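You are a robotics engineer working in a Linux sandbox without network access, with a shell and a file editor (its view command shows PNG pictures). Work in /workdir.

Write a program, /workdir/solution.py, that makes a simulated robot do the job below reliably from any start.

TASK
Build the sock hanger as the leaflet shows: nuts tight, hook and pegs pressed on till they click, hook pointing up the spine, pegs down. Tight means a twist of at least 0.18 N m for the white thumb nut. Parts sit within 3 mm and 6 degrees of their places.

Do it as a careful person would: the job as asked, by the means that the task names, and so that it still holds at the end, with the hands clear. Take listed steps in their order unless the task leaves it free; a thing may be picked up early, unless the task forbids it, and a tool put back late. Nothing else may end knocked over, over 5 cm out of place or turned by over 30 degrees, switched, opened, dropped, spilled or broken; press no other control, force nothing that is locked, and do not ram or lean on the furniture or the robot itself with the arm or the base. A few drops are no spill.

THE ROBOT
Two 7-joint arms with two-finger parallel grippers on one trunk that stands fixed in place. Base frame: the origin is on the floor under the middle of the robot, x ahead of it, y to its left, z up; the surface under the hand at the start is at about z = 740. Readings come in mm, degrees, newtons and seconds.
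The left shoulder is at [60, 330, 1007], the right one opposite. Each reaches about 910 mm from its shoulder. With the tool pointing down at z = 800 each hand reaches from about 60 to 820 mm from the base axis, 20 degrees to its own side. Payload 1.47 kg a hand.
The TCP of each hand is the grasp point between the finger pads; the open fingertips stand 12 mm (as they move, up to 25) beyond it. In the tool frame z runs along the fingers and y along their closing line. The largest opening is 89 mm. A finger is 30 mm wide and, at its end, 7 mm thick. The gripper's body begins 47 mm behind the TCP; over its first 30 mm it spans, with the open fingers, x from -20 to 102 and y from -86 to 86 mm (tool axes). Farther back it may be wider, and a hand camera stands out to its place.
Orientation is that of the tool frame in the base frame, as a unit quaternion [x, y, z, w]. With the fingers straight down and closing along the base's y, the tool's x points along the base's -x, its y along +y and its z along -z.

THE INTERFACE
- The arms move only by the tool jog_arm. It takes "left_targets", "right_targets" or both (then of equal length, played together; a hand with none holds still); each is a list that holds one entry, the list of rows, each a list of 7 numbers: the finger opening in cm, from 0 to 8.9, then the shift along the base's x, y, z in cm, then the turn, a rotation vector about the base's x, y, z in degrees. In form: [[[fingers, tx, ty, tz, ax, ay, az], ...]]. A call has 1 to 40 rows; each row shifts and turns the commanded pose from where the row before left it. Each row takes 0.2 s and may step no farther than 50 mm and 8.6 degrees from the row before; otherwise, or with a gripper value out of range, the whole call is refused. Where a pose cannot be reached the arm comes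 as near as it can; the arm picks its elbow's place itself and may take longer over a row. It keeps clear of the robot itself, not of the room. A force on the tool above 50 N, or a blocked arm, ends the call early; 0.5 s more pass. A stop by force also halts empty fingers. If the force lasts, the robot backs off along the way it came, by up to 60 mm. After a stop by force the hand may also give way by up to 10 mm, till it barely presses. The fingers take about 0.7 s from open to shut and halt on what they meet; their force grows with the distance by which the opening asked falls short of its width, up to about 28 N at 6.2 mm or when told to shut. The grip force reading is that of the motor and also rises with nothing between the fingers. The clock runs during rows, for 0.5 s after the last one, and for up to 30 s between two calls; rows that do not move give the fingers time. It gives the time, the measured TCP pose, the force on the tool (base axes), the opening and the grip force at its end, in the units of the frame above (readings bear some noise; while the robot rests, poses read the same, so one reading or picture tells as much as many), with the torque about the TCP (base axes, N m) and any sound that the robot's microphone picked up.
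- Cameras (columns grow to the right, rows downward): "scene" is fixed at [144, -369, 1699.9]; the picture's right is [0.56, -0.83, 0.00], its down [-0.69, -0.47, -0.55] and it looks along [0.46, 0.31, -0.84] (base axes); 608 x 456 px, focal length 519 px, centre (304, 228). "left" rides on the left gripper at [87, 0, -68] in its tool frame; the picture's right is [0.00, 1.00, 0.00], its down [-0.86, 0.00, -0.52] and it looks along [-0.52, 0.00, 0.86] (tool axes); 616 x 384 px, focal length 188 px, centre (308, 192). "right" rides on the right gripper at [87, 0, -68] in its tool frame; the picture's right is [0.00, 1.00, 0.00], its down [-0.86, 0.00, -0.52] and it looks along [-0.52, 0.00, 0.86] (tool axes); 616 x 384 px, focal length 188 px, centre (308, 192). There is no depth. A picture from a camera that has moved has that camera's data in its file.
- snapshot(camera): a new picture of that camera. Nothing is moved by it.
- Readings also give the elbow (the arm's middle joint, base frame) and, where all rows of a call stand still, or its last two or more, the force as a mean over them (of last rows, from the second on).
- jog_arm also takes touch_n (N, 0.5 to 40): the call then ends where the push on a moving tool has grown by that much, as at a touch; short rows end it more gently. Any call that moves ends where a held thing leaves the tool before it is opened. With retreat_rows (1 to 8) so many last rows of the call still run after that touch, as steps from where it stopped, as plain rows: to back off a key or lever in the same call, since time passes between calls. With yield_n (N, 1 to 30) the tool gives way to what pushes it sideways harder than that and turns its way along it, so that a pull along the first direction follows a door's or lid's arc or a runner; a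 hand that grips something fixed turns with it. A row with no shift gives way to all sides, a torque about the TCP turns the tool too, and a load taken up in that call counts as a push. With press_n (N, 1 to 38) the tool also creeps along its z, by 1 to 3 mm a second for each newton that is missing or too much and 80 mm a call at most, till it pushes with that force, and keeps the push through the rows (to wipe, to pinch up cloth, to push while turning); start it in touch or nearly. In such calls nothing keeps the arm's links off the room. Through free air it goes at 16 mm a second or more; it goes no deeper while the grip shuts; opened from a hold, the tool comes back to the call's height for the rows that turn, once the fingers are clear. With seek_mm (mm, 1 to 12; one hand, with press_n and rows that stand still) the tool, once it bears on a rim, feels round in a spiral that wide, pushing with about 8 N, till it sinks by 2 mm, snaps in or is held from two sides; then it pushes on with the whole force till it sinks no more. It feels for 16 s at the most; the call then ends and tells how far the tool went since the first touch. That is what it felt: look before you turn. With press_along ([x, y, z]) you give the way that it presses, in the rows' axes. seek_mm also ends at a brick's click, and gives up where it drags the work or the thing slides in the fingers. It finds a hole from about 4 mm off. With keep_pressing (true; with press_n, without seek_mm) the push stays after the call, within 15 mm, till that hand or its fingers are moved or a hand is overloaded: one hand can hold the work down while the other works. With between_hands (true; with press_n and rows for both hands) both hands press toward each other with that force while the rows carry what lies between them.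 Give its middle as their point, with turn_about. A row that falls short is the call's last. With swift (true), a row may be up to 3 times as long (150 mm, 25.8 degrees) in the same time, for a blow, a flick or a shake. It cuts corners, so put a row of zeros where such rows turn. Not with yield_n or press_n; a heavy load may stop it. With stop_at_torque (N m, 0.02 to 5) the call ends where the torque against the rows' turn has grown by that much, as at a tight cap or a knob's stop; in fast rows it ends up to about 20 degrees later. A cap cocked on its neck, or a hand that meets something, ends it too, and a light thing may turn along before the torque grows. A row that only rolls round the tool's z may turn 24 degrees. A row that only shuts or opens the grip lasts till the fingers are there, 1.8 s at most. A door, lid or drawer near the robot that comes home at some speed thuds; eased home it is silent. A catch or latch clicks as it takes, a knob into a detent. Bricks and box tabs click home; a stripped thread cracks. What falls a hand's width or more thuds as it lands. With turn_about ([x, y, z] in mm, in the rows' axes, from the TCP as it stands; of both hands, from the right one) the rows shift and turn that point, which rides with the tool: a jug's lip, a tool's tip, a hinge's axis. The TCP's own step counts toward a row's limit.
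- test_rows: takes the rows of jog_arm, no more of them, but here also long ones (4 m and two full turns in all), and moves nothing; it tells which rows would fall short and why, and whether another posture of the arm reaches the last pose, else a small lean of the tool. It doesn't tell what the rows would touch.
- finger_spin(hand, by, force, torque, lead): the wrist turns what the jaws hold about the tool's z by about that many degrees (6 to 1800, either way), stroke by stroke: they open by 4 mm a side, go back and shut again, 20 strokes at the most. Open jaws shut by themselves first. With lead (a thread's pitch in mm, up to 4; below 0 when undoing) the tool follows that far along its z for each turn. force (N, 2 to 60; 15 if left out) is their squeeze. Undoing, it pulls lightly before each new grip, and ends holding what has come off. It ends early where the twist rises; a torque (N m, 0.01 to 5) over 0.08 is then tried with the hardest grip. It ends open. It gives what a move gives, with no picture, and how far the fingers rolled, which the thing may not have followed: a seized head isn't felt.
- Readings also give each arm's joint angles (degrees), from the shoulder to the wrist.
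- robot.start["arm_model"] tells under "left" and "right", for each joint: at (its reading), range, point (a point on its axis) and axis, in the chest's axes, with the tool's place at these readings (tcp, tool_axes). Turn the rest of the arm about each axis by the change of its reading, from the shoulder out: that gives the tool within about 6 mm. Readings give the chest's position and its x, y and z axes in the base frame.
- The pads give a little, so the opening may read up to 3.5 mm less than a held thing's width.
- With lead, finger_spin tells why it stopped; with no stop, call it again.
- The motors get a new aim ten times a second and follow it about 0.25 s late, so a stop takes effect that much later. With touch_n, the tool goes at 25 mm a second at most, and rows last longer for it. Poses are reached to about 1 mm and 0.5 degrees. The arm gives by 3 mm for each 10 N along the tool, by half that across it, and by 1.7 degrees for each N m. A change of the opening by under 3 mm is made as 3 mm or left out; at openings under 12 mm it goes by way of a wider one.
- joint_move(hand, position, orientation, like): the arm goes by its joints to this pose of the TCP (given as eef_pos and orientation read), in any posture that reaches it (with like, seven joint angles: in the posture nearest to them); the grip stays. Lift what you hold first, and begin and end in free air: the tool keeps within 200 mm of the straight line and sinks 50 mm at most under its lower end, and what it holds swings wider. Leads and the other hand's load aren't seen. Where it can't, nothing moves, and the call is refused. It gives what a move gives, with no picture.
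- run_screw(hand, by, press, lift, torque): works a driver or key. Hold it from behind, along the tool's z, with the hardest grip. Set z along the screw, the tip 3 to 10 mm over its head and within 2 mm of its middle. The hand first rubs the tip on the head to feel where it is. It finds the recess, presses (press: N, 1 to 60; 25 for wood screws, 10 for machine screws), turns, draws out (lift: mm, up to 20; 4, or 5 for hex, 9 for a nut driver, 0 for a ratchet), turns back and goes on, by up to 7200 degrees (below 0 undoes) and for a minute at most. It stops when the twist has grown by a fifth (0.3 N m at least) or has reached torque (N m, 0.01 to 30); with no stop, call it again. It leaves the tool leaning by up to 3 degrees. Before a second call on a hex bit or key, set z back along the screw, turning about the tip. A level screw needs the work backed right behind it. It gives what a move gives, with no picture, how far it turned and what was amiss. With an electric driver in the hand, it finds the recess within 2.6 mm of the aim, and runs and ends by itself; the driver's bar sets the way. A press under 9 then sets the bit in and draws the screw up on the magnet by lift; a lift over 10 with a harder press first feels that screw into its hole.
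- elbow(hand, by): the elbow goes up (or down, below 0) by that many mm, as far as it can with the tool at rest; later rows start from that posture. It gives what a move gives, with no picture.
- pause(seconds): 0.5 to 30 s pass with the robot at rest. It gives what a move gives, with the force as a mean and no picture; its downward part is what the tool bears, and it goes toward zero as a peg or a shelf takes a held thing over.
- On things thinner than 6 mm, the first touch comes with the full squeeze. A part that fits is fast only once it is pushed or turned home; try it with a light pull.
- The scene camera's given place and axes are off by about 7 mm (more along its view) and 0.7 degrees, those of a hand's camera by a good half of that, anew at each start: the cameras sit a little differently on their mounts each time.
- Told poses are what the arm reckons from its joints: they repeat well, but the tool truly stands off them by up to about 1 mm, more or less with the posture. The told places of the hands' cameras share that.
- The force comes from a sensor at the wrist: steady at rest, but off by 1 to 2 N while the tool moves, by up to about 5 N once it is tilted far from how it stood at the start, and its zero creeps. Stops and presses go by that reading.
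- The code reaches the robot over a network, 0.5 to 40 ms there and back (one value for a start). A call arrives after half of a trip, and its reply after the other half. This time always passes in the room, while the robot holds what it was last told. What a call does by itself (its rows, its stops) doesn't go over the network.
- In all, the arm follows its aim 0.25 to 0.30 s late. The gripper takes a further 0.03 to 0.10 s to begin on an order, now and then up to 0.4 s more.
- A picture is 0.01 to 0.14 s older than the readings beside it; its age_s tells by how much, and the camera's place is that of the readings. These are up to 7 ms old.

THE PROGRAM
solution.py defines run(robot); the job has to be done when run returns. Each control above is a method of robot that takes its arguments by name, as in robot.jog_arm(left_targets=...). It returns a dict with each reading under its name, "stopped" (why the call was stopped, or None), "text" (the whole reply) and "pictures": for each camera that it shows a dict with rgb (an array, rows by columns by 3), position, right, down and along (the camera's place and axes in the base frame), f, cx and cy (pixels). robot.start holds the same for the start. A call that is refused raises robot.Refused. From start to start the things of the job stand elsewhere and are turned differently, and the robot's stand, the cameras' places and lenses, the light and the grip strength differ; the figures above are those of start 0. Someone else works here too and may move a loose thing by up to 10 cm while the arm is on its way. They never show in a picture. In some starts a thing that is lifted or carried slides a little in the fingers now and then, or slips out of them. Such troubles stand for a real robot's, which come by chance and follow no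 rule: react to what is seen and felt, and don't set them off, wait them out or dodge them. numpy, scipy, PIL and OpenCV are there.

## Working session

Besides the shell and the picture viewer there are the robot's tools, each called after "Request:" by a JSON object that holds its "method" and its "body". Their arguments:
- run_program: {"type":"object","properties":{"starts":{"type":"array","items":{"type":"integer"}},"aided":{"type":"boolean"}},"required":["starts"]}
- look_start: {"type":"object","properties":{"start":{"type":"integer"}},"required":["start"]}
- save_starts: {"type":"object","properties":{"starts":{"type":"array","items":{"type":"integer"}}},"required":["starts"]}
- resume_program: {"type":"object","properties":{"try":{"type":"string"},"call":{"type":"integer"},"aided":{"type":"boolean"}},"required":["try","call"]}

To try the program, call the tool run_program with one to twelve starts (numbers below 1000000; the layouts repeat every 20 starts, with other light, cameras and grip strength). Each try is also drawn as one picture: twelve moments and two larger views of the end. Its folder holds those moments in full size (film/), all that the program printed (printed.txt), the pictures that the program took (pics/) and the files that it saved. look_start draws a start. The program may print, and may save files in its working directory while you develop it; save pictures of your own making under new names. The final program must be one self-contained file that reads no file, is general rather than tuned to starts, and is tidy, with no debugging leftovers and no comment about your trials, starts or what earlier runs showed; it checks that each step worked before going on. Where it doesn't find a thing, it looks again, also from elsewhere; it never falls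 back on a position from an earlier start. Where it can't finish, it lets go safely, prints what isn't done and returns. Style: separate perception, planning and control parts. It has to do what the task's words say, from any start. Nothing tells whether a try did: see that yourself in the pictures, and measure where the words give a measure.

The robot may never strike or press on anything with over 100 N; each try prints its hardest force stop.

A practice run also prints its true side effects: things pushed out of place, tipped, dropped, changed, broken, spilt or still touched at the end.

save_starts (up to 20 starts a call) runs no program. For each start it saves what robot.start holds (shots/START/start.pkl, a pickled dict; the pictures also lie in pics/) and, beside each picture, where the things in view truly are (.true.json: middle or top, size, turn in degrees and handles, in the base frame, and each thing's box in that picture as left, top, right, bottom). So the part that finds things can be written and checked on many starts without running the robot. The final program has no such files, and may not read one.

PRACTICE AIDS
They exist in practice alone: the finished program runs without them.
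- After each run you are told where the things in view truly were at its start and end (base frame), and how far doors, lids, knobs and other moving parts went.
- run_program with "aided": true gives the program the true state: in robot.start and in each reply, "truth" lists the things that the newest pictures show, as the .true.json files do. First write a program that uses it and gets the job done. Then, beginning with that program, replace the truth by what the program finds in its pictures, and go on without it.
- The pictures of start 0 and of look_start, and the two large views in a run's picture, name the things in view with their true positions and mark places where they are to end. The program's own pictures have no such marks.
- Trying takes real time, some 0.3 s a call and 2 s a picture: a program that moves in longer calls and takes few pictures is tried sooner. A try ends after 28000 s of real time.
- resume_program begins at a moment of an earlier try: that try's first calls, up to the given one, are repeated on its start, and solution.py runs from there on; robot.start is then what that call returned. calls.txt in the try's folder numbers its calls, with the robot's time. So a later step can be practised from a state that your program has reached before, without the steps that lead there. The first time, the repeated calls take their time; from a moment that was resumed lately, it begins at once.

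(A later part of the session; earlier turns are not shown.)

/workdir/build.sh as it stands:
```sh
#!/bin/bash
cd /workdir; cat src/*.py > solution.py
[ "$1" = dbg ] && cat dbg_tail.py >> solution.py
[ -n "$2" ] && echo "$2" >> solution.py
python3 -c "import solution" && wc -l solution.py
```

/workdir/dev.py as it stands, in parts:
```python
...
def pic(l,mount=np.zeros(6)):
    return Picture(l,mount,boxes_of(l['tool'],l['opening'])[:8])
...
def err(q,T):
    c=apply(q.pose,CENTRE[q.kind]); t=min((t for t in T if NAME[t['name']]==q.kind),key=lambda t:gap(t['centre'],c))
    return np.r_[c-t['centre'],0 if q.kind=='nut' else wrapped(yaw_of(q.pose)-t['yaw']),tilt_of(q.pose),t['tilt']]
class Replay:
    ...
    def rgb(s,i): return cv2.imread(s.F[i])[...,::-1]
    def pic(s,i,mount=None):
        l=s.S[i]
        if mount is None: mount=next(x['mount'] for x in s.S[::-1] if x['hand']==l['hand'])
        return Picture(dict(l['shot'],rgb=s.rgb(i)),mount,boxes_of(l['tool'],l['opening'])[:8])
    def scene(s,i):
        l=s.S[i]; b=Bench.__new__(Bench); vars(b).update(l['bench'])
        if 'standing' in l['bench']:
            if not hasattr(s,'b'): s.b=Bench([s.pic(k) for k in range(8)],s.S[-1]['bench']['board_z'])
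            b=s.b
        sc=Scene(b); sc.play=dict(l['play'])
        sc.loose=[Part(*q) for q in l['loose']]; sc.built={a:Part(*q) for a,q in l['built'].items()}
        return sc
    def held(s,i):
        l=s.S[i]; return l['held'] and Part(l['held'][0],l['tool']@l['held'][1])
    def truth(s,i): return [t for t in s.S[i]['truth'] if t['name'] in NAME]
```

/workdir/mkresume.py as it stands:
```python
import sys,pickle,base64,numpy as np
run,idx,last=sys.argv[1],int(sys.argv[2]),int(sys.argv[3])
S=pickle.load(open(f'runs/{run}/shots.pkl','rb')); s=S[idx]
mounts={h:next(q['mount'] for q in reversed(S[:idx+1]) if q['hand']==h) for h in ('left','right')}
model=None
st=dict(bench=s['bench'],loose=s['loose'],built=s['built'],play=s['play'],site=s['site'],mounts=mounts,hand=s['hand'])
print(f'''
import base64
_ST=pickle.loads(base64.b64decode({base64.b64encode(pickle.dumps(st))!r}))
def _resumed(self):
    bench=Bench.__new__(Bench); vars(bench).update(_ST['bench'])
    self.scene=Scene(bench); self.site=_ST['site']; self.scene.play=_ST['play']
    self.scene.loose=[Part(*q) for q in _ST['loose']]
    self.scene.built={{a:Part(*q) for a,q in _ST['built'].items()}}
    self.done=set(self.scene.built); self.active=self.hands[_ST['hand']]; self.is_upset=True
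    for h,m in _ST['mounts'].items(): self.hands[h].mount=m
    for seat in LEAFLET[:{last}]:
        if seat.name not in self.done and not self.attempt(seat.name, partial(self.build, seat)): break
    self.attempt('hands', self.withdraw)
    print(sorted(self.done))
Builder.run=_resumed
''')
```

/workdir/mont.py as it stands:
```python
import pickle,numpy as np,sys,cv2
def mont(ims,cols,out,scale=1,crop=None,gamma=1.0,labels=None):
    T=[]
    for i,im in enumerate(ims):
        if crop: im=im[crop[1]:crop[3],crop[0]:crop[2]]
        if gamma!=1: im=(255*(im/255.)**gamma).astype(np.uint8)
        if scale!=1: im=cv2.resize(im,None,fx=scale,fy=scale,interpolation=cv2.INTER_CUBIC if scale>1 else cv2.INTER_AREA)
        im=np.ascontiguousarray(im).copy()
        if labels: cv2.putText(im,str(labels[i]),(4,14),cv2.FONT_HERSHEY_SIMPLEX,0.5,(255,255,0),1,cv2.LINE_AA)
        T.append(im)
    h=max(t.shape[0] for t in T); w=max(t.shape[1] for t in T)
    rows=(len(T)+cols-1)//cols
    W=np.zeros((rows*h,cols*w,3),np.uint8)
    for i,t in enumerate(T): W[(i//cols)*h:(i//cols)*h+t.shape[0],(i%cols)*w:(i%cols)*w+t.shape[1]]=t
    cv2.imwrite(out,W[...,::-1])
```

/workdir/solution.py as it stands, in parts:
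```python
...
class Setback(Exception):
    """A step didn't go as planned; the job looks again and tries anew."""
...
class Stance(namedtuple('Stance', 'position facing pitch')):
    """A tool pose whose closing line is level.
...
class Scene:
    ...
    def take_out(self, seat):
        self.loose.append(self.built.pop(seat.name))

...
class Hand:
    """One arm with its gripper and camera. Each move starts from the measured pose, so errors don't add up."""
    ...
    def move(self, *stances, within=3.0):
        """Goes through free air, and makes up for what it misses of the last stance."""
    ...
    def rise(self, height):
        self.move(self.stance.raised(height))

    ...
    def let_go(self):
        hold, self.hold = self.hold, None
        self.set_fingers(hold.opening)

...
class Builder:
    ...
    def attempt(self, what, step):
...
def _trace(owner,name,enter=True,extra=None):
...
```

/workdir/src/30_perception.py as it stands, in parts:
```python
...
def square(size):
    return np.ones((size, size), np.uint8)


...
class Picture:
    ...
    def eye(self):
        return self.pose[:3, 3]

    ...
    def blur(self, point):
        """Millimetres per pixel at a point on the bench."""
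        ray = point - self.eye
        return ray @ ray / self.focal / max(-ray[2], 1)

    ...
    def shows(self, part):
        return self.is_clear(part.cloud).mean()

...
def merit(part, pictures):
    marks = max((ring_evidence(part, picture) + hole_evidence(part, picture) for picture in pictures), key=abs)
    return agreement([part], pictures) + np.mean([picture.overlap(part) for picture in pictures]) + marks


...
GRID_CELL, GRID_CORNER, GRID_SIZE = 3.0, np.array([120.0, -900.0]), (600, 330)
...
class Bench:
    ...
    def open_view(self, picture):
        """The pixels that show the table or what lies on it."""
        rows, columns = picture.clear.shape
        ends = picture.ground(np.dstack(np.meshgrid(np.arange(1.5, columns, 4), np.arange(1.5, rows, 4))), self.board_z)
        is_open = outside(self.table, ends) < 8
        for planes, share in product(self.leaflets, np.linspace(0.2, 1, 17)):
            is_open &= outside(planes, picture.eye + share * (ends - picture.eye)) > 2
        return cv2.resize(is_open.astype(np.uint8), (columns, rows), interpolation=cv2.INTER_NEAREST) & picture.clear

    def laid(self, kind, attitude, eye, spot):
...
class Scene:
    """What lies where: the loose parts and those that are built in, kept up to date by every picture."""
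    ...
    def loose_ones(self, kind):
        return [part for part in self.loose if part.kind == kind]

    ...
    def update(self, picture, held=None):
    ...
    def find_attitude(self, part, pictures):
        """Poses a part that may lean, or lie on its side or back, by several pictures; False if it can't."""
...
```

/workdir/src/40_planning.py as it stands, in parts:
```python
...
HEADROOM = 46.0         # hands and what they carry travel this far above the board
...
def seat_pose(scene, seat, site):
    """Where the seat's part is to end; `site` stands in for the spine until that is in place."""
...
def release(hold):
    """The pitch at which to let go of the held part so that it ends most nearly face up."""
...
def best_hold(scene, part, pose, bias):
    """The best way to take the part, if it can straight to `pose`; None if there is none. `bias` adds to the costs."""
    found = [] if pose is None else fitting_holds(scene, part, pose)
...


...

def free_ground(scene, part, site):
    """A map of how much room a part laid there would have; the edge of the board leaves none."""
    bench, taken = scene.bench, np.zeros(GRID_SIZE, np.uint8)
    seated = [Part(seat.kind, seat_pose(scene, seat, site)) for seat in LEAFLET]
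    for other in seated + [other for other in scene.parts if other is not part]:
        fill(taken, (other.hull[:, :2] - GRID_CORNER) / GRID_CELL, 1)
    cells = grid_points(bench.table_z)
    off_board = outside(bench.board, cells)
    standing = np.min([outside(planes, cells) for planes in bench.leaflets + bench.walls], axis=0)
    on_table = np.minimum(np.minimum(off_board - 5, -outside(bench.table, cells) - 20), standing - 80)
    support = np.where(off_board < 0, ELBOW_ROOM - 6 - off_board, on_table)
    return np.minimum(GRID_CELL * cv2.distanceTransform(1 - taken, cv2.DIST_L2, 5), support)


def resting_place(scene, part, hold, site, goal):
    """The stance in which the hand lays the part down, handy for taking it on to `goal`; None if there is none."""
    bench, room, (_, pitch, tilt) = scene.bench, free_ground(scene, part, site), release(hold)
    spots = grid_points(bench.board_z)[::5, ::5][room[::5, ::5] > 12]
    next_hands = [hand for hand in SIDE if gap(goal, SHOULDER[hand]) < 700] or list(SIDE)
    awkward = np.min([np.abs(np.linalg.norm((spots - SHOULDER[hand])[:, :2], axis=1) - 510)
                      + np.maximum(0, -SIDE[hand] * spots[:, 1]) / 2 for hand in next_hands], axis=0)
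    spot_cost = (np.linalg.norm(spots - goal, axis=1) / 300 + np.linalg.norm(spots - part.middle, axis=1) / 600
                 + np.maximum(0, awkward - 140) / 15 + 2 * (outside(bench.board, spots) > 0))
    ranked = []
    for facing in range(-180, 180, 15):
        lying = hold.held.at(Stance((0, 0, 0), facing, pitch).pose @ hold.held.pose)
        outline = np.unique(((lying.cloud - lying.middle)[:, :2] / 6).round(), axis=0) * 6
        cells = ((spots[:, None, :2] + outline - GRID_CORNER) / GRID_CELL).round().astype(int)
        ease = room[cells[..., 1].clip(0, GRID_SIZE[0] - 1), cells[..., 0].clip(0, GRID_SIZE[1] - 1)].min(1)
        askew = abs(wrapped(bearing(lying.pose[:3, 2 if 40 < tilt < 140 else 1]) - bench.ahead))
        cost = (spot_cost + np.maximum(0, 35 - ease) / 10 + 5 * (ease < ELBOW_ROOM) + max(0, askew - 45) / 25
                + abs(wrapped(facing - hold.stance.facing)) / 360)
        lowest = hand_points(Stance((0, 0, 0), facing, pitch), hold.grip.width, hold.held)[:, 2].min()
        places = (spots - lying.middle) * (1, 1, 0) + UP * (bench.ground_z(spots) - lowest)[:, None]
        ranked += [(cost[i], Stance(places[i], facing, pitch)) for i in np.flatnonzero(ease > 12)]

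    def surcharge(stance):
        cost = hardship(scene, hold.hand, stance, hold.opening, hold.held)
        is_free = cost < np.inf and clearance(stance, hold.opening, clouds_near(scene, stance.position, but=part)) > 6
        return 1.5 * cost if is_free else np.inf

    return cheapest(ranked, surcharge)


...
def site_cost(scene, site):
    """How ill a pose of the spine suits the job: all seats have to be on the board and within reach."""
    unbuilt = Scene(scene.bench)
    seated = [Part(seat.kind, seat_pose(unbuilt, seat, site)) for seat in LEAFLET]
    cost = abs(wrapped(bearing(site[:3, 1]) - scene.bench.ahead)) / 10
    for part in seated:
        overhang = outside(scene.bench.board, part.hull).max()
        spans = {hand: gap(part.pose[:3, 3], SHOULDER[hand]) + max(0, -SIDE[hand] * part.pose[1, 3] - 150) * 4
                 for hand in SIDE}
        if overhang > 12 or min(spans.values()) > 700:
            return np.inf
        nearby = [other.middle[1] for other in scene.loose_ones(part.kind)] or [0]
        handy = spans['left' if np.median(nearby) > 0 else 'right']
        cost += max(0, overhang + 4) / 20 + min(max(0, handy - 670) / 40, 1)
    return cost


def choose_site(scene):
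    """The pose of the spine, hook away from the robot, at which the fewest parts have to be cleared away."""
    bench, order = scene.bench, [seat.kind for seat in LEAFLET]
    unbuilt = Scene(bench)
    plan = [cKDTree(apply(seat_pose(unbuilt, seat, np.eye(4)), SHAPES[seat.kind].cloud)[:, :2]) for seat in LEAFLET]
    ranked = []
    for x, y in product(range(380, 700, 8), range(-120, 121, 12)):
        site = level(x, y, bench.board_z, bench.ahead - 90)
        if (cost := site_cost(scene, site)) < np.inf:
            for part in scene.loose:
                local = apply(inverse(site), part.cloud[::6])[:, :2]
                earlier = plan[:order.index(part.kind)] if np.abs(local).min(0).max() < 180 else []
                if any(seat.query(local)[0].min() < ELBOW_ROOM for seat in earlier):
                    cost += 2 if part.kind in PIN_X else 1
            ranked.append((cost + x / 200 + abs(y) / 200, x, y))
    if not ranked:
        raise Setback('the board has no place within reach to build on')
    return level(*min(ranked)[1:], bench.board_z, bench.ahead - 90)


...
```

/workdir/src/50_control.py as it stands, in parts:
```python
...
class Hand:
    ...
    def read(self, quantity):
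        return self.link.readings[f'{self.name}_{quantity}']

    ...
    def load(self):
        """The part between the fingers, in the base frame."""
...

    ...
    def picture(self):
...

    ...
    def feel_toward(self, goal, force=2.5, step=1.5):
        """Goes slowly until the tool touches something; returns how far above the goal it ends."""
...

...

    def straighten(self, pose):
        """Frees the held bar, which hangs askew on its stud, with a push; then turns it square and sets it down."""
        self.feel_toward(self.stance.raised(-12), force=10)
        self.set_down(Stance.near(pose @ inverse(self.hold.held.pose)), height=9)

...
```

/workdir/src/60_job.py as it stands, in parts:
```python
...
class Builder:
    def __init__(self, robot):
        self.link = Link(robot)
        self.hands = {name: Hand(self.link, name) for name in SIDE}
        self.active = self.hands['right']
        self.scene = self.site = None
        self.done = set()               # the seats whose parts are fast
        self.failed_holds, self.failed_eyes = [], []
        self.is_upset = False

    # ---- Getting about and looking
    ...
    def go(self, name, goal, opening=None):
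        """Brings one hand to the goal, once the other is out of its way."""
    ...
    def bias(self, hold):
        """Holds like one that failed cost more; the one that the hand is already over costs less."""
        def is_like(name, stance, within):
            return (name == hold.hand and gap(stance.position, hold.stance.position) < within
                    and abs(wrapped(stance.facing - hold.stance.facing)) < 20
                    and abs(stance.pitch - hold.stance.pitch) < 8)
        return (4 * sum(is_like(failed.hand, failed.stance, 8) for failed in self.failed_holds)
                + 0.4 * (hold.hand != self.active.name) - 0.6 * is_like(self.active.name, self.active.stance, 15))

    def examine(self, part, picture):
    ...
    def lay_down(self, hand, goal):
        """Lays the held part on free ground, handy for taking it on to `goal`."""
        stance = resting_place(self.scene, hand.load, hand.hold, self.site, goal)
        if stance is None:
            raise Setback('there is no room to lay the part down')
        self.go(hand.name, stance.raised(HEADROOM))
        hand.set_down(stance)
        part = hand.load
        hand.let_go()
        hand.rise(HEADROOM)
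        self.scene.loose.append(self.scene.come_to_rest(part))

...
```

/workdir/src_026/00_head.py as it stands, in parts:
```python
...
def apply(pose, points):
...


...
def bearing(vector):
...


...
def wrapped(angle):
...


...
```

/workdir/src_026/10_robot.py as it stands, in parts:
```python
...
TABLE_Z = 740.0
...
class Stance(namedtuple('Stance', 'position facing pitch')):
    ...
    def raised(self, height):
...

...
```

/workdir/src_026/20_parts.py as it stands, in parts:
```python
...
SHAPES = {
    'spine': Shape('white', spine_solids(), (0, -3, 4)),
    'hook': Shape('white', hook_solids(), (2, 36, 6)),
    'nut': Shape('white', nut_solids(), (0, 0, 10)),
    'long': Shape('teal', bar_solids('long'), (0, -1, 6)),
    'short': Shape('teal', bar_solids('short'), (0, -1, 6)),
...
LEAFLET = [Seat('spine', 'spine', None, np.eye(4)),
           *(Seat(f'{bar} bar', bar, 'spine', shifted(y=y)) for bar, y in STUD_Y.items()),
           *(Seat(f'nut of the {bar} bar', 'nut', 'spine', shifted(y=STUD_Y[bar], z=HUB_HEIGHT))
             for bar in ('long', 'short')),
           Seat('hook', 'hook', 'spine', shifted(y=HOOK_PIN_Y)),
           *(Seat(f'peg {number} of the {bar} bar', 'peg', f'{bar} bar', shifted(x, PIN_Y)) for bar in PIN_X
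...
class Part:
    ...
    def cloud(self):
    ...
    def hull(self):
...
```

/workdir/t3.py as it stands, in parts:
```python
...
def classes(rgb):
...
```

View /workdir/v/t29.png

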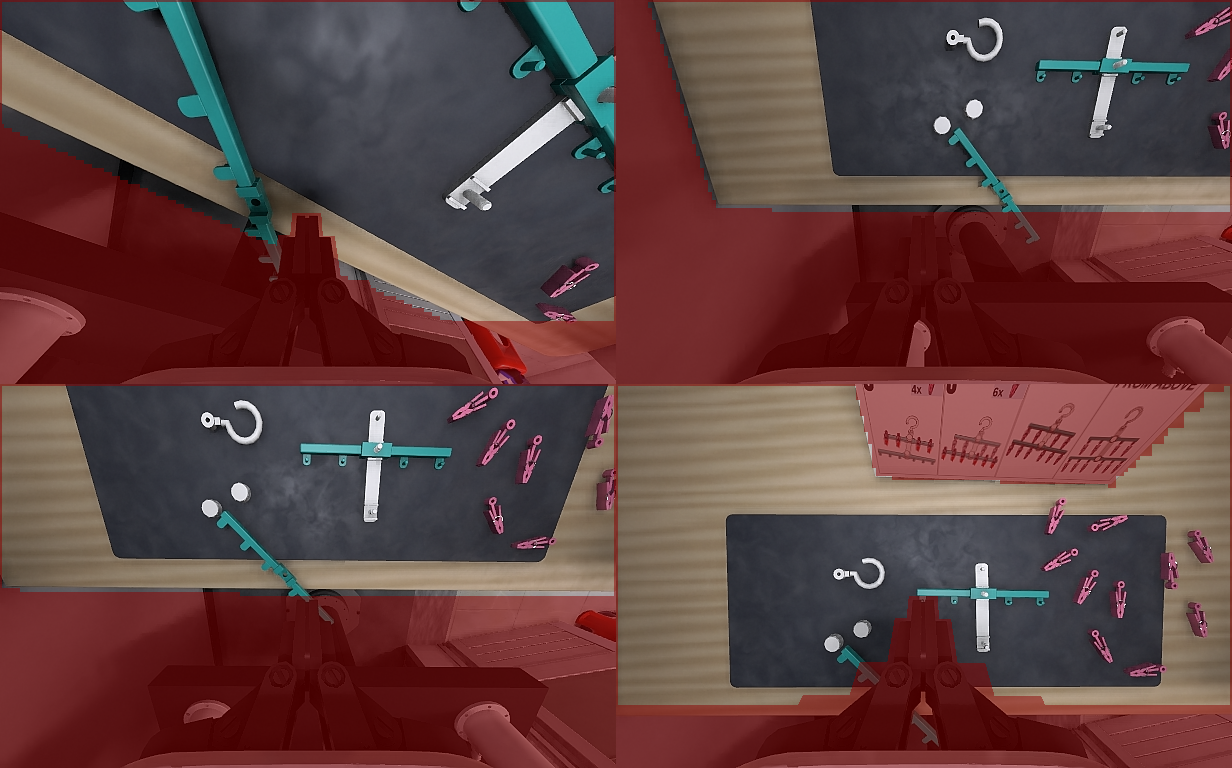

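```bash
cd /workdir; python3 - <<'E'
def sub(path, a, b):
    s=open(path).read(); assert s.count(a)==1,(path,a,s.count(a)); open(path,'w').write(s.replace(a,b))
V='src/30_perception.py'
sub(V,'''        """The pixels that show the table or what lies on it."""
''','''        """The pixels that show the table or what lies on it; a bar may stick out over its edge."""
''')
sub(V,'''        return cv2.resize(is_open.astype(np.uint8), (columns, rows), interpolation=cv2.INTER_NEAREST) & picture.clear
''','''        is_open = cv2.resize(is_open.astype(np.uint8), (columns, rows), interpolation=cv2.INTER_NEAREST)
        blobs = cv2.connectedComponents(picture.classes['teal'])[1]
        is_bar = np.bincount(blobs.ravel(), is_open.ravel() - 0.5) > 0
        return (is_open | cv2.dilate(picture.classes['teal'] & is_bar[blobs], square(15))) & picture.clear
''')
E
cat > t30.py <<'E'
from dev import *
R=Replay.__new__(Replay); R.d='runs/029_start48'; R.S=pickle.load(open(R.d+'/shots.pkl','rb')); F=sorted(glob.glob(R.d+'/pics/*.png'),key=lambda f:int(f.split('/')[-1].split('_')[0])); R.F=F[-len(R.S):]
for i in range(12,22):
    sc=R.scene(i); p=R.pic(i); old=list(sc.loose); t=time.time(); sc.update(p)
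    print(i,[(q.kind,err(q,R.truth(i))) for q in sc.loose if q not in old],round(time.time()-t,1))
    if i==13: keep=sc
q=keep.loose_ones('long')[0]
near=sorted(range(12,60),key=lambda i:R.pic(i).blur(q.middle)+5*(R.pic(i).shows(q)<.6))[:3]; print(near)
P=[R.pic(i) for i in near]; print(keep.find_attitude(q,P),err(q,R.truth(13)),merit(q,P))
print(best_hold(keep,q,seat_pose(keep,LEAFLET[2],R.S[13]['site']),lambda h:0)[:5])
E
python3 t30.py
```

```text
12 [] 1.2
13 [('long', array([ -5.55,  -4.75,  -2.65, 179.  ,   0.  , 171.  ]))] 0.9
14 [] 1.3
15 [] 0.8
16 [] 0.3
17 [] 0.4
18 [('long', array([  -2.23,    3.63,   -2.65, -175.45,    0.  ,  171.  ]))] 1.4
19 [] 0.6
20 [] 0.6
21 [] 0.1
[32, 12, 38]
True [ -1.03  -1.44  -0.37 179.12 175.7  171.  ] 1.0326199636736866
('left', Grip(point=(0, 0, 11), across=array([0., 1., 0.]), width=18, below=3), Stance(position=array([428.29, 136.67, 772.24]), facing=-139.8764144525661, pitch=-30), np.float64(31.183078935040665), np.float64(18.194605719361192))
```

```bash
cd /workdir; ./build.sh dbg; python3 mkresume.py 026_start48 37 3 >> solution.py; cat >> solution.py <<'E'
_DROPS=[(7,0,36,(0,0)),(-7,0,30,(0.5,0)),(5,4,30,(0,1)),(10,0,24,(1,0)),(-12,-3,28,(0,0)),(4,0,36,(1.5,1))]
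_slip=Hand.slip_on; _onstud=is_on_stud; _ARM=[True]
def _drop(self,goal,fit):
    if _ARM[0]:
        _ARM[0]=False
        yaw,pitch,h,off=_DROPS.pop(0)
        self.move(Stance(goal.position+(*off,h),goal.facing+yaw,pitch)); self.let_go(); self.rise(20)
        raise Setback('test drop')
    return _slip(self,goal,fit)
Hand.slip_on=_drop
def is_on_stud(part,pose): return not _ARM[0] and _onstud(part,pose)
_trace(Hand,'straighten')
_res=Builder.run
def _many(self):
    _res(self)
    while _DROPS and 'long bar' in self.done:
        _ARM[0]=True; self.done.discard('long bar'); self.scene.take_out(LEAFLET[2]); print('-- next',_DROPS[0])
        self.attempt('long bar',partial(self.build,LEAFLET[2]))
    self.attempt('hands', self.withdraw); print(self.done)
Builder.run=_many
E
python3 -c "import solution"
```

```text
2356 solution.py
```

Request:
{"method": "resume_program", "body": {"try": "026_start48", "call": 90, "aided": true}}

```text
start 48: the program ran to its end; ended at 653 s after 202 calls; force stops 0; side effects: none; picture: runs/030_start48/film.png
truly, at the start (base frame, mm): white hanger spine middle [649.0, 96.0, 763.0], turned 123.0 degrees; short teal bar middle [542.0, 465.0, 754.0], turned 165.0 degrees; long teal bar middle [615.0, 332.0, 757.0], turned 0.0 degrees; white thumb nut middle [546.0, 255.0, 759.0], turned 22.0 degrees; pink hanger peg middle [765.0, -128.0, 756.0], turned -111.0 degrees; pink hanger peg middle [495.0, -293.0, 756.0], turned -171.0 degrees; pink hanger peg middle [753.0, -218.0, 756.0], turned 18.0 degrees; pink hanger peg middle [714.0, -398.0, 746.0], turned -61.0 degrees; white thumb nut middle [533.0, 5.0, 759.0], turned -135.0 degrees; pink hanger peg middle [643.0, -112.0, 756.0], turned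 3.0 degrees; pink hanger peg middle [643.0, -183.0, 756.0], turned -117.0 degrees; pink hanger peg middle [621.0, -241.0, 756.0], turned -90.0 degrees; pink hanger peg middle [582.0, -398.0, 746.0], turned -74.0 degrees; pink hanger peg middle [523.0, -113.0, 756.0], turned 77.0 degrees; pink hanger peg middle [671.0, -330.0, 756.0], turned 98.0 degrees; white hanger hook middle [666.0, 210.0, 758.0], turned -179.0 degrees
truly, at the end (base frame, mm): white hanger spine middle [609.0, -13.0, 763.0], turned -91.0 degrees; short teal bar middle [494.0, 13.0, 761.0], turned -80.0 degrees; long teal bar middle [616.0, 347.0, 757.0], turned -30.0 degrees; white thumb nut middle [560.0, 279.0, 759.0], turned 29.0 degrees; pink hanger peg middle [495.0, -293.0, 756.0], turned -171.0 degrees; pink hanger peg middle [753.0, -218.0, 756.0], turned 18.0 degrees; pink hanger peg middle [714.0, -398.0, 746.0], turned -61.0 degrees; white thumb nut middle [600.0, 149.0, 759.0], turned 82.0 degrees; pink hanger peg middle [539.0, -211.0, 756.0], turned -60.0 degrees; pink hanger peg middle [643.0, -183.0, 756.0], turned -117.0 degrees; pink hanger peg middle [621.0, -241.0, 756.0], turned -90.0 degrees; pink hanger peg middle [582.0, -398.0, 746.0], turned -74.0 degrees; pink hanger peg middle [518.0, -109.0, 756.0], turned 71.0 degrees; pink hanger peg middle [671.0, -330.0, 756.0], turned 98.0 degrees; white hanger hook middle [666.0, 210.0, 758.0], turned -179.0 degrees; black parts board middle [615.0, 58.0, 745.0], turned -90.0 degrees
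long bar: the left hand was stopped in row 6 (left hand): the held thing left the tool; the commanded pose is now the measured one
long bar: the fingers did not close on the part
long bar: test drop
long bar: the part does not go on
long bar: the part does not go on
long bar: the part does not go on
long bar: the seat is not to be seen or not free
long bar: the seat is not to be seen or not free
long bar: the seat is not to be seen or not free
long bar: the seat is not to be seen or not free
['short bar', 'spine']
{'spine', 'short bar'}
t 653.3 cpu 127
```

Request:
{"method": "resume_program", "body": {"try": "026_start48", "call": 151, "aided": true}}

```text
start 48: the program ran to its end; ended at 513 s after 100 calls; force stops 0; side effects: hanger bar long is still touched; picture: runs/031_start48/film.png
truly, at the start (base frame, mm): white hanger spine middle [649.0, 96.0, 763.0], turned 123.0 degrees; short teal bar middle [542.0, 465.0, 754.0], turned 165.0 degrees; long teal bar middle [615.0, 332.0, 757.0], turned 0.0 degrees; white thumb nut middle [546.0, 255.0, 759.0], turned 22.0 degrees; pink hanger peg middle [765.0, -128.0, 756.0], turned -111.0 degrees; pink hanger peg middle [495.0, -293.0, 756.0], turned -171.0 degrees; pink hanger peg middle [753.0, -218.0, 756.0], turned 18.0 degrees; pink hanger peg middle [714.0, -398.0, 746.0], turned -61.0 degrees; white thumb nut middle [533.0, 5.0, 759.0], turned -135.0 degrees; pink hanger peg middle [643.0, -112.0, 756.0], turned 3.0 degrees; pink hanger peg middle [643.0, -183.0, 756.0], turned -117.0 degrees; pink hanger peg middle [621.0, -241.0, 756.0], turned -90.0 degrees; pink hanger peg middle [582.0, -398.0, 746.0], turned -74.0 degrees; pink hanger peg middle [523.0, -113.0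, 756.0], turned 77.0 degrees; pink hanger peg middle [671.0, -330.0, 756.0], turned 98.0 degrees; white hanger hook middle [666.0, 210.0, 758.0], turned -179.0 degrees
truly, at the end (base frame, mm): white hanger spine middle [608.0, -10.0, 763.0], turned -89.0 degrees; short teal bar middle [660.0, 68.0, 757.0], turned 164.0 degrees; long teal bar middle [503.0, -10.0, 804.0], turned -89.0 degrees; white thumb nut middle [546.0, 255.0, 759.0], turned 22.0 degrees; pink hanger peg middle [765.0, -128.0, 756.0], turned -111.0 degrees; pink hanger peg middle [495.0, -293.0, 756.0], turned -171.0 degrees; pink hanger peg middle [753.0, -218.0, 756.0], turned 18.0 degrees; pink hanger peg middle [714.0, -398.0, 746.0], turned -61.0 degrees; white thumb nut middle [600.0, 149.0, 759.0], turned 82.0 degrees; pink hanger peg middle [539.0, -211.0, 756.0], turned -60.0 degrees; pink hanger peg middle [643.0, -183.0, 756.0], turned -117.0 degrees; pink hanger peg middle [621.0, -241.0, 756.0], turned -90.0 degrees; pink hanger peg middle [582.0, -398.0, 746.0], turned -74.0 degrees; pink hanger peg middle [690.0, -136.0, 756.0], turned -150.0 degrees; pink hanger peg middle [671.0, -330.0, 756.0], turned 98.0 degrees; black parts board middle [615.0, 58.0, 745.0], turned -90.0 degrees
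long bar: the fingers did not close on the part
long bar: test drop
['long bar', 'short bar', 'spine']
-- next (-7, 0, 30, (0.5, 0))
long bar: test drop
long bar: the fingers did not close on the part
long bar: there is no room to lay the part down
long bar: there is no room to lay the part down
long bar: there is no room to lay the part down
long bar: there is no room to lay the part down
long bar: there is no room to lay the part down
long bar: there is no room to lay the part down
long bar: there is no room to lay the part down
long bar: there is no room to lay the part down
hands: there is no room to lay the part down
hands: there is no room to lay the part down
hands: there is no room to lay the part down
hands: there is no room to lay the part down
hands: there is no room to lay the part down
hands: there is no room to lay the part down
hands: there is no room to lay the part down
hands: there is no room to lay the part down
hands: there is no room to lay the part down
hands: there is no room to lay the part down
{'spine', 'short bar'}
t 513.4 cpu 96
```

```bash
cd /workdir; d=$(ls -d runs/*_start48 | tail -1); echo $d; grep -E "examine  ->|straighten|misfit|! build|> grasp|slip_on|feel_toward" $d/trace.txt | cut -c1-150 | sed 's/  */ /g' | head -120
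```

```text
runs/031_start48
 294.0 < examine -> None <long [614,331,757] y0 t0> err[-0.5,-1.0,0.3,0.2]tt0 agr0.82
 294.0 > grasp (left <hold left g0 [614.4,337.0,783.6]f0p0 c-0.6 fits>)
 297.9 = feel_toward (left [614.4,337.0,783.6]f0p0) -> 0.95 
 300.3 ! build the fingers did not close on the part
 308.0 < examine -> None <long [610,412,757] y2 t0> err[-0.2,-0.3,0.3,0.4]tt0 agr0.80
 308.0 > grasp (left <hold left g0 [609.5,417.7,783.6]f2p0 c-0.6 fits>)
 311.9 = feel_toward (left [609.5,417.7,783.6]f2p0) -> -0.45 
 321.8 ! build test drop
 334.8 < examine -> None <long [537,-14,765] y-82 t6> err[-1.4,0.4,-1.4,-0.3]tt6 agr0.79
 347.0 < examine -> None <long [536,-14,765] y-82 t6> err[-1.5,0.2,-1.4,-0.2]tt6 agr0.81
 347.0 > grasp (left <hold left g0 [542.1,-13.3,791.3]f-82p0 c7.1 relay>)
 351.6 = feel_toward (left [542.1,-13.3,791.3]f-82p0) -> 0.05 
 353.9 > straighten (left [543.5,-12.9,750.3,-88.8])
 355.7 = feel_toward (left [542.1,-13.3,779.5]f-82p0) -> 11.80 
 358.8 = feel_toward (left [543.4,-11.6,780.7]f-89p3) -> 4.14 
 358.8 < straighten -> None 
 360.7 = misfit (long [543.0,-13.0,750.3,-88.4] ) -> (0.07 0.21) 
 371.0 < examine -> None <long [537,-13,757] y-89 t0> err[-1.5,-0.0,0.3,0.4]tt0 agr0.73
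 371.0 > grasp (left <hold left g2 [542.0,47.6,778.6]f-89p0 c7.9 relay>)
 376.7 = feel_toward (left [542.0,47.6,778.6]f-89p0) -> 0.14 
 387.2 = feel_toward (left [565.3,380.6,775.7]f-30p-0) -> 2.90 
 390.9 < examine -> None <long [615,345,757] y-30 t0> err[-0.9,-0.9,0.3,0.3]tt0 agr0.81
 390.9 > grasp (left <hold left g0 [618.0,350.3,783.6]f-30p0 c-0.6 fits>)
 394.9 = feel_toward (left [618.0,350.3,783.6]f-30p0) -> 0.05 
 404.2 ! build test drop
 415.2 < examine -> None <long [539,-21,769] y-124 t92> err[5.8,-4.6,-7.0,-22.5]tt16 agr0.40
 435.6 < examine -> None <long [539,-20,769] y-124 t92> err[36.7,-9.8,12.0,-34.9]tt0 agr0.08
 435.6 > grasp (left <hold left g1 [540.4,-17.9,799.4]f53p-30 c33.7 relay>)
 441.4 = feel_toward (left [540.4,-17.9,799.4]f53p-30) -> -0.57 
 444.3 ! build the fingers did not close on the part
 460.5 < examine -> None <long [500,-11,757] y-93 t0> err[-1.9,-0.9,0.3,-3.8]tt0 agr0.12
 484.9 < examine -> None <long [508,4,757] y-93 t180> err[5.9,13.8,0.3,-3.6]tt0 agr0.07
 506.2 < examine -> None <long [502,-9,757] y-89 t0> err[0.4,1.1,0.3,0.1]tt0 agr0.82
 506.2 > grasp (right <hold right g3 [509.6,-69.2,778.6]f91p0 c7.9 relay>)
 511.1 = feel_toward (right [509.6,-69.2,778.6]f91p0) -> -0.46 
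 513.4 ! build there is no room to lay the part down
```

```bash
cd /workdir; grep -n "picture" runs/031_start48/trace.txt | awk '$2>404 && $2<440' | cut -c1-80; cat > t31.py <<'E'
from dev import *
def load(d):
    R=Replay.__new__(Replay); R.d=d; R.S=pickle.load(open(R.d+'/shots.pkl','rb')); F=sorted(glob.glob(R.d+'/pics/*.png'),key=lambda f:int(f.split('/')[-1].split('_')[0])); R.F=F[-len(R.S):]; return R
R=load('runs/031_start48')
idx=[i for i,s in enumerate(R.S) if 404<s['t']<440]
for i in idx: print(i,R.S[i]['t'],[(t['name'],t['centre'],t['yaw'],t['tilt']) for t in R.truth(i) if 'bar' in t['name'] or 'spine' in t['name']])
if __name__=='__main__':
    ims=[R.rgb(i) for i in idx[1:5]]
    cv2.imwrite('v/t31.png',np.vstack([np.hstack(ims[:2]),np.hstack(ims[2:4])])[...,::-1])
E
python3 t31.py
```

```text
162:  404.2   #65 picture 15 left
169:  407.4     #67 picture 16 left
174:  412.3       #69 picture 17 left
178:  415.2       #71 picture 18 left
182:  435.6     #73 picture 19 left
15 404.2 [('white hanger spine', [604.0, -11.0, 763.0], -89.0, 0), ('short teal bar', [660.0, 68.0, 757.0], 164.0, 180), ('long teal bar', [534.0, -17.0, 777.0], -95.0, 8)]
16 407.4 [('white hanger spine', [604.0, -11.0, 763.0], -89.0, 0), ('short teal bar', [660.0, 68.0, 757.0], 164.0, 180), ('long teal bar', [534.0, -17.0, 777.0], -95.0, 8)]
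17 412.3 [('white hanger spine', [604.0, -11.0, 763.0], -89.0, 0), ('short teal bar', [660.0, 68.0, 757.0], 164.0, 180), ('long teal bar', [534.0, -17.0, 777.0], -95.0, 8)]
18 415.2 [('white hanger spine', [604.0, -11.0, 763.0], -89.0, 0), ('short teal bar', [660.0, 68.0, 757.0], 164.0, 180), ('long teal bar', [533.0, -16.0, 776.0], -101.0, 16)]
19 435.6 [('white hanger spine', [604.0, -11.0, 763.0], -89.0, 0), ('short teal bar', [660.0, 68.0, 757.0], 164.0, 180), ('long teal bar', [502.0, -10.0, 757.0], -89.0, 0)]
```

View /workdir/v/t31.png

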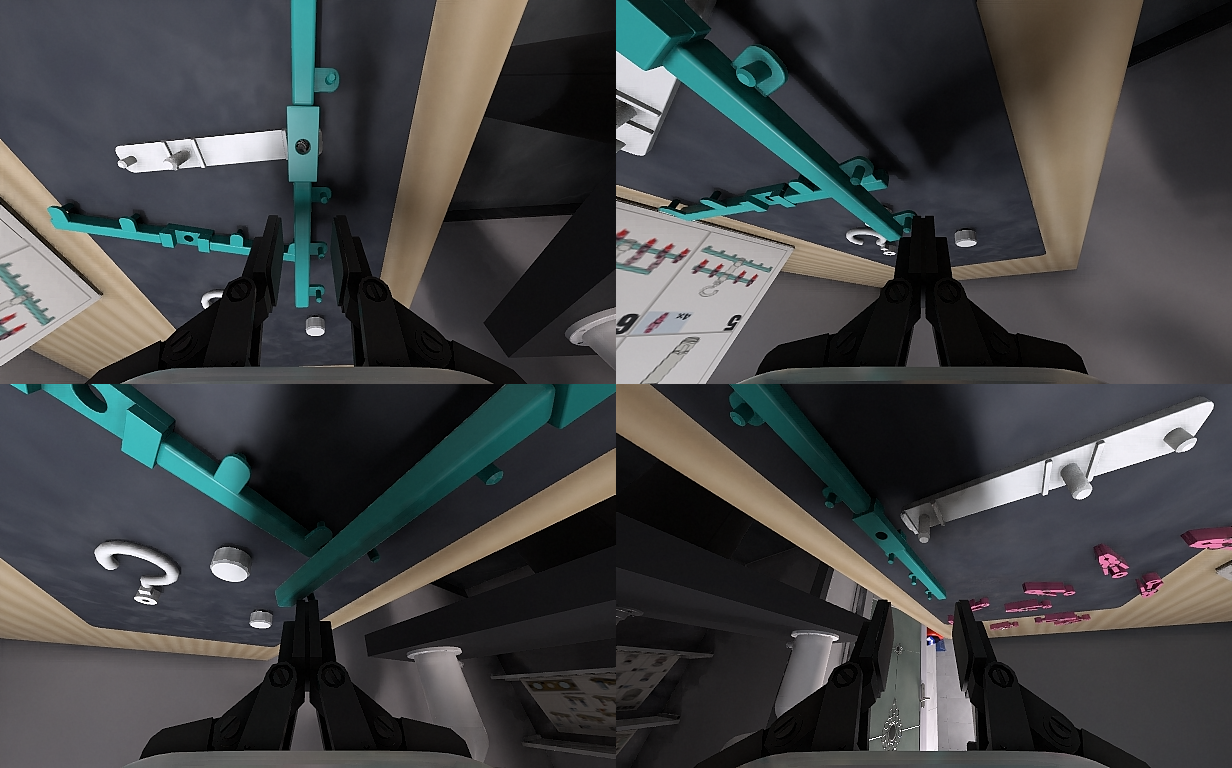

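```bash
cd /workdir; python3 - <<'E'
def sub(path, a, b):
    s=open(path).read(); assert s.count(a)==1,(path,a,s.count(a)); open(path,'w').write(s.replace(a,b))
P,C,J='src/40_planning.py','src/50_control.py','src/60_job.py'
sub(P,'''def free_ground(scene, part, site):
    """A map of how much room a part laid there would have; the edge of the board leaves none."""
    bench, taken = scene.bench, np.zeros(GRID_SIZE, np.uint8)
    seated = [Part(seat.kind, seat_pose(scene, seat, site)) for seat in LEAFLET]
    for other in seated + [other for other in scene.parts if other is not part]:
''','''def finished_hanger(scene, site):
    return [Part(seat.kind, seat_pose(scene, seat, site)) for seat in LEAFLET]


def free_ground(scene, reserved):
    """A map of how much room a part laid there would have; the edge of the board leaves none."""
    bench, taken = scene.bench, np.zeros(GRID_SIZE, np.uint8)
    for other in scene.parts + reserved:
''')
sub(P,'''def resting_place(scene, part, hold, site, goal):
    """The stance in which the hand lays the part down, handy for taking it on to `goal`; None if there is none."""
    bench, room, (_, pitch, tilt) = scene.bench, free_ground(scene, part, site), release(hold)
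''','''def resting_place(scene, part, hold, reserved, goal):
    """The stance in which the hand lays the part down, handy for taking it on to `goal`; None if there is none."""
    bench, room, (_, pitch, tilt) = scene.bench, free_ground(scene, reserved), release(hold)
''')
sub(P,'''    unbuilt = Scene(scene.bench)
    seated = [Part(seat.kind, seat_pose(unbuilt, seat, site)) for seat in LEAFLET]
    cost = abs(wrapped(bearing(site[:3, 1]) - scene.bench.ahead)) / 10
    for part in seated:
''','''    cost = abs(wrapped(bearing(site[:3, 1]) - scene.bench.ahead)) / 10
    for part in finished_hanger(Scene(scene.bench), site):
''')
sub(P,'''    unbuilt = Scene(bench)
    plan = [cKDTree(apply(seat_pose(unbuilt, seat, np.eye(4)), SHAPES[seat.kind].cloud)[:, :2]) for seat in LEAFLET]
''','''    plan = [cKDTree(part.cloud[:, :2]) for part in finished_hanger(Scene(bench), np.eye(4))]
''')
sub(J,'''        self.failed_holds, self.failed_eyes = [], []
''','''        self.failed_holds, self.failed_eyes = [], []
        self.cramped = set()            # pairs of a hand and a kind of part for which it found no room
''')
sub(J,'''        return (4 * sum(is_like(failed.hand, failed.stance, 8) for failed in self.failed_holds)
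''','''        return (4 * sum(is_like(failed.hand, failed.stance, 8) for failed in self.failed_holds)
                + 8 * (not hold.fits and (hold.hand, hold.held.kind) in self.cramped)
''')
sub(J,'''        """Lays the held part on free ground, handy for taking it on to `goal`."""
        stance = resting_place(self.scene, hand.load, hand.hold, self.site, goal)
        if stance is None:
            raise Setback('there is no room to lay the part down')
''','''        """Lays the held part on free ground, handy for taking it on to `goal`; failing that, back where it was."""
        place = partial(resting_place, self.scene, hand.load, hand.hold)
        stance = place(finished_hanger(self.scene, self.site), goal)
        if stance is None:
            self.cramped.add((hand.name, hand.load.kind))
            stance = place([], goal) or hand.hold.stance
''')
sub(J,'''        self.attempt('hands', self.withdraw)
        undone''','''        if not self.attempt('hands', self.withdraw):
            with suppress(Setback):
                self.active.put_down_here()
        undone''')
sub(C,'''    def straighten(self, pose):''','''    def put_down_here(self):
        """Lowers whatever it holds onto what lies below, and lets go."""
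        if self.has_its_load:
            self.feel_toward(self.stance.raised(TABLE_Z - self.load.hull[:, 2].min()), step=4)
            self.let_go()
            self.rise(HEADROOM)

    def straighten(self, pose):''')
E
./build.sh dbg; awk 'length>120' src/*.py; cat summ.py | head -30
```

```text
2369 solution.py
import sys,re
def summ(d):
    L=open(d+'/trace.txt').read().split('\n'); cur=None; out=[]; inclick=False; lastF=0
    for l in L:
        t=l[:7].strip(); s=l[8:].strip()
        if s.startswith('> build'):
            if cur: out.append(cur)
            cur=f"{float(t):.0f} {s[10:-1].replace(' of the ',' ').replace(' bar','')}:"
        if cur is None: continue
        if m:=re.match(r'> grasp \((\w)\w+ <hold \w+ (g\d+) .*f(-?\d+)p(-?\d+) .* (\w+)>',s): cur+=f" {m[1].upper()}{m[2]}"+(f"p{m[4]}" if m[4]!='0' else '')+('~' if m[5]=='relay' else '')
        elif m:=re.match(r'= find_attitude.*t(\d+)>.*merit(.*)',s): cur+=f" att{m[1]}/{m[2]}"
        elif m:=re.match(r'= refit_held.* d(\[.*?\]) tilt(\S+) agr(\S+)',s): cur+=f" d{m[1]}t{m[2]}a{m[3][1:]}"
        elif 'seek_mm' in s: cur+=' SEEK'
        elif m:=re.match(r'= misfit.*-> \((.*)\)',s): cur+=f" mf({m[1]})"
        elif 'CLICK' in s: cur+=' click@'+re.search(r'F \[.*?,.*?,(.*?)\]',s)[1]
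        elif 'finger_spin' in s: cur+=' spin'+s.split()[-1]
        elif s.startswith('! build'): cur+=' !!'+s[8:70]
        elif m:=re.match(r'= swing_of.*-> (.*)',s): cur+=' SW'+m[1].replace(' bar','')
        elif s.startswith('> swing_to'): cur+=' J'
        elif s.startswith('! square_up'): cur+=' !!'+s[12:70]
        elif s.startswith('> search_for'): cur+=' SEARCH'
        elif m:=re.match(r'scene.* frame(\[.*?\])',s):
            v=eval(m[1])
            if max(map(abs,v))>2: cur+=' fr'+m[1]
    if cur: out.append(cur)
    return out
if __name__=='__main__':
    for d in sys.argv[1:]: print(d); print('\n'.join(summ(d)))
```

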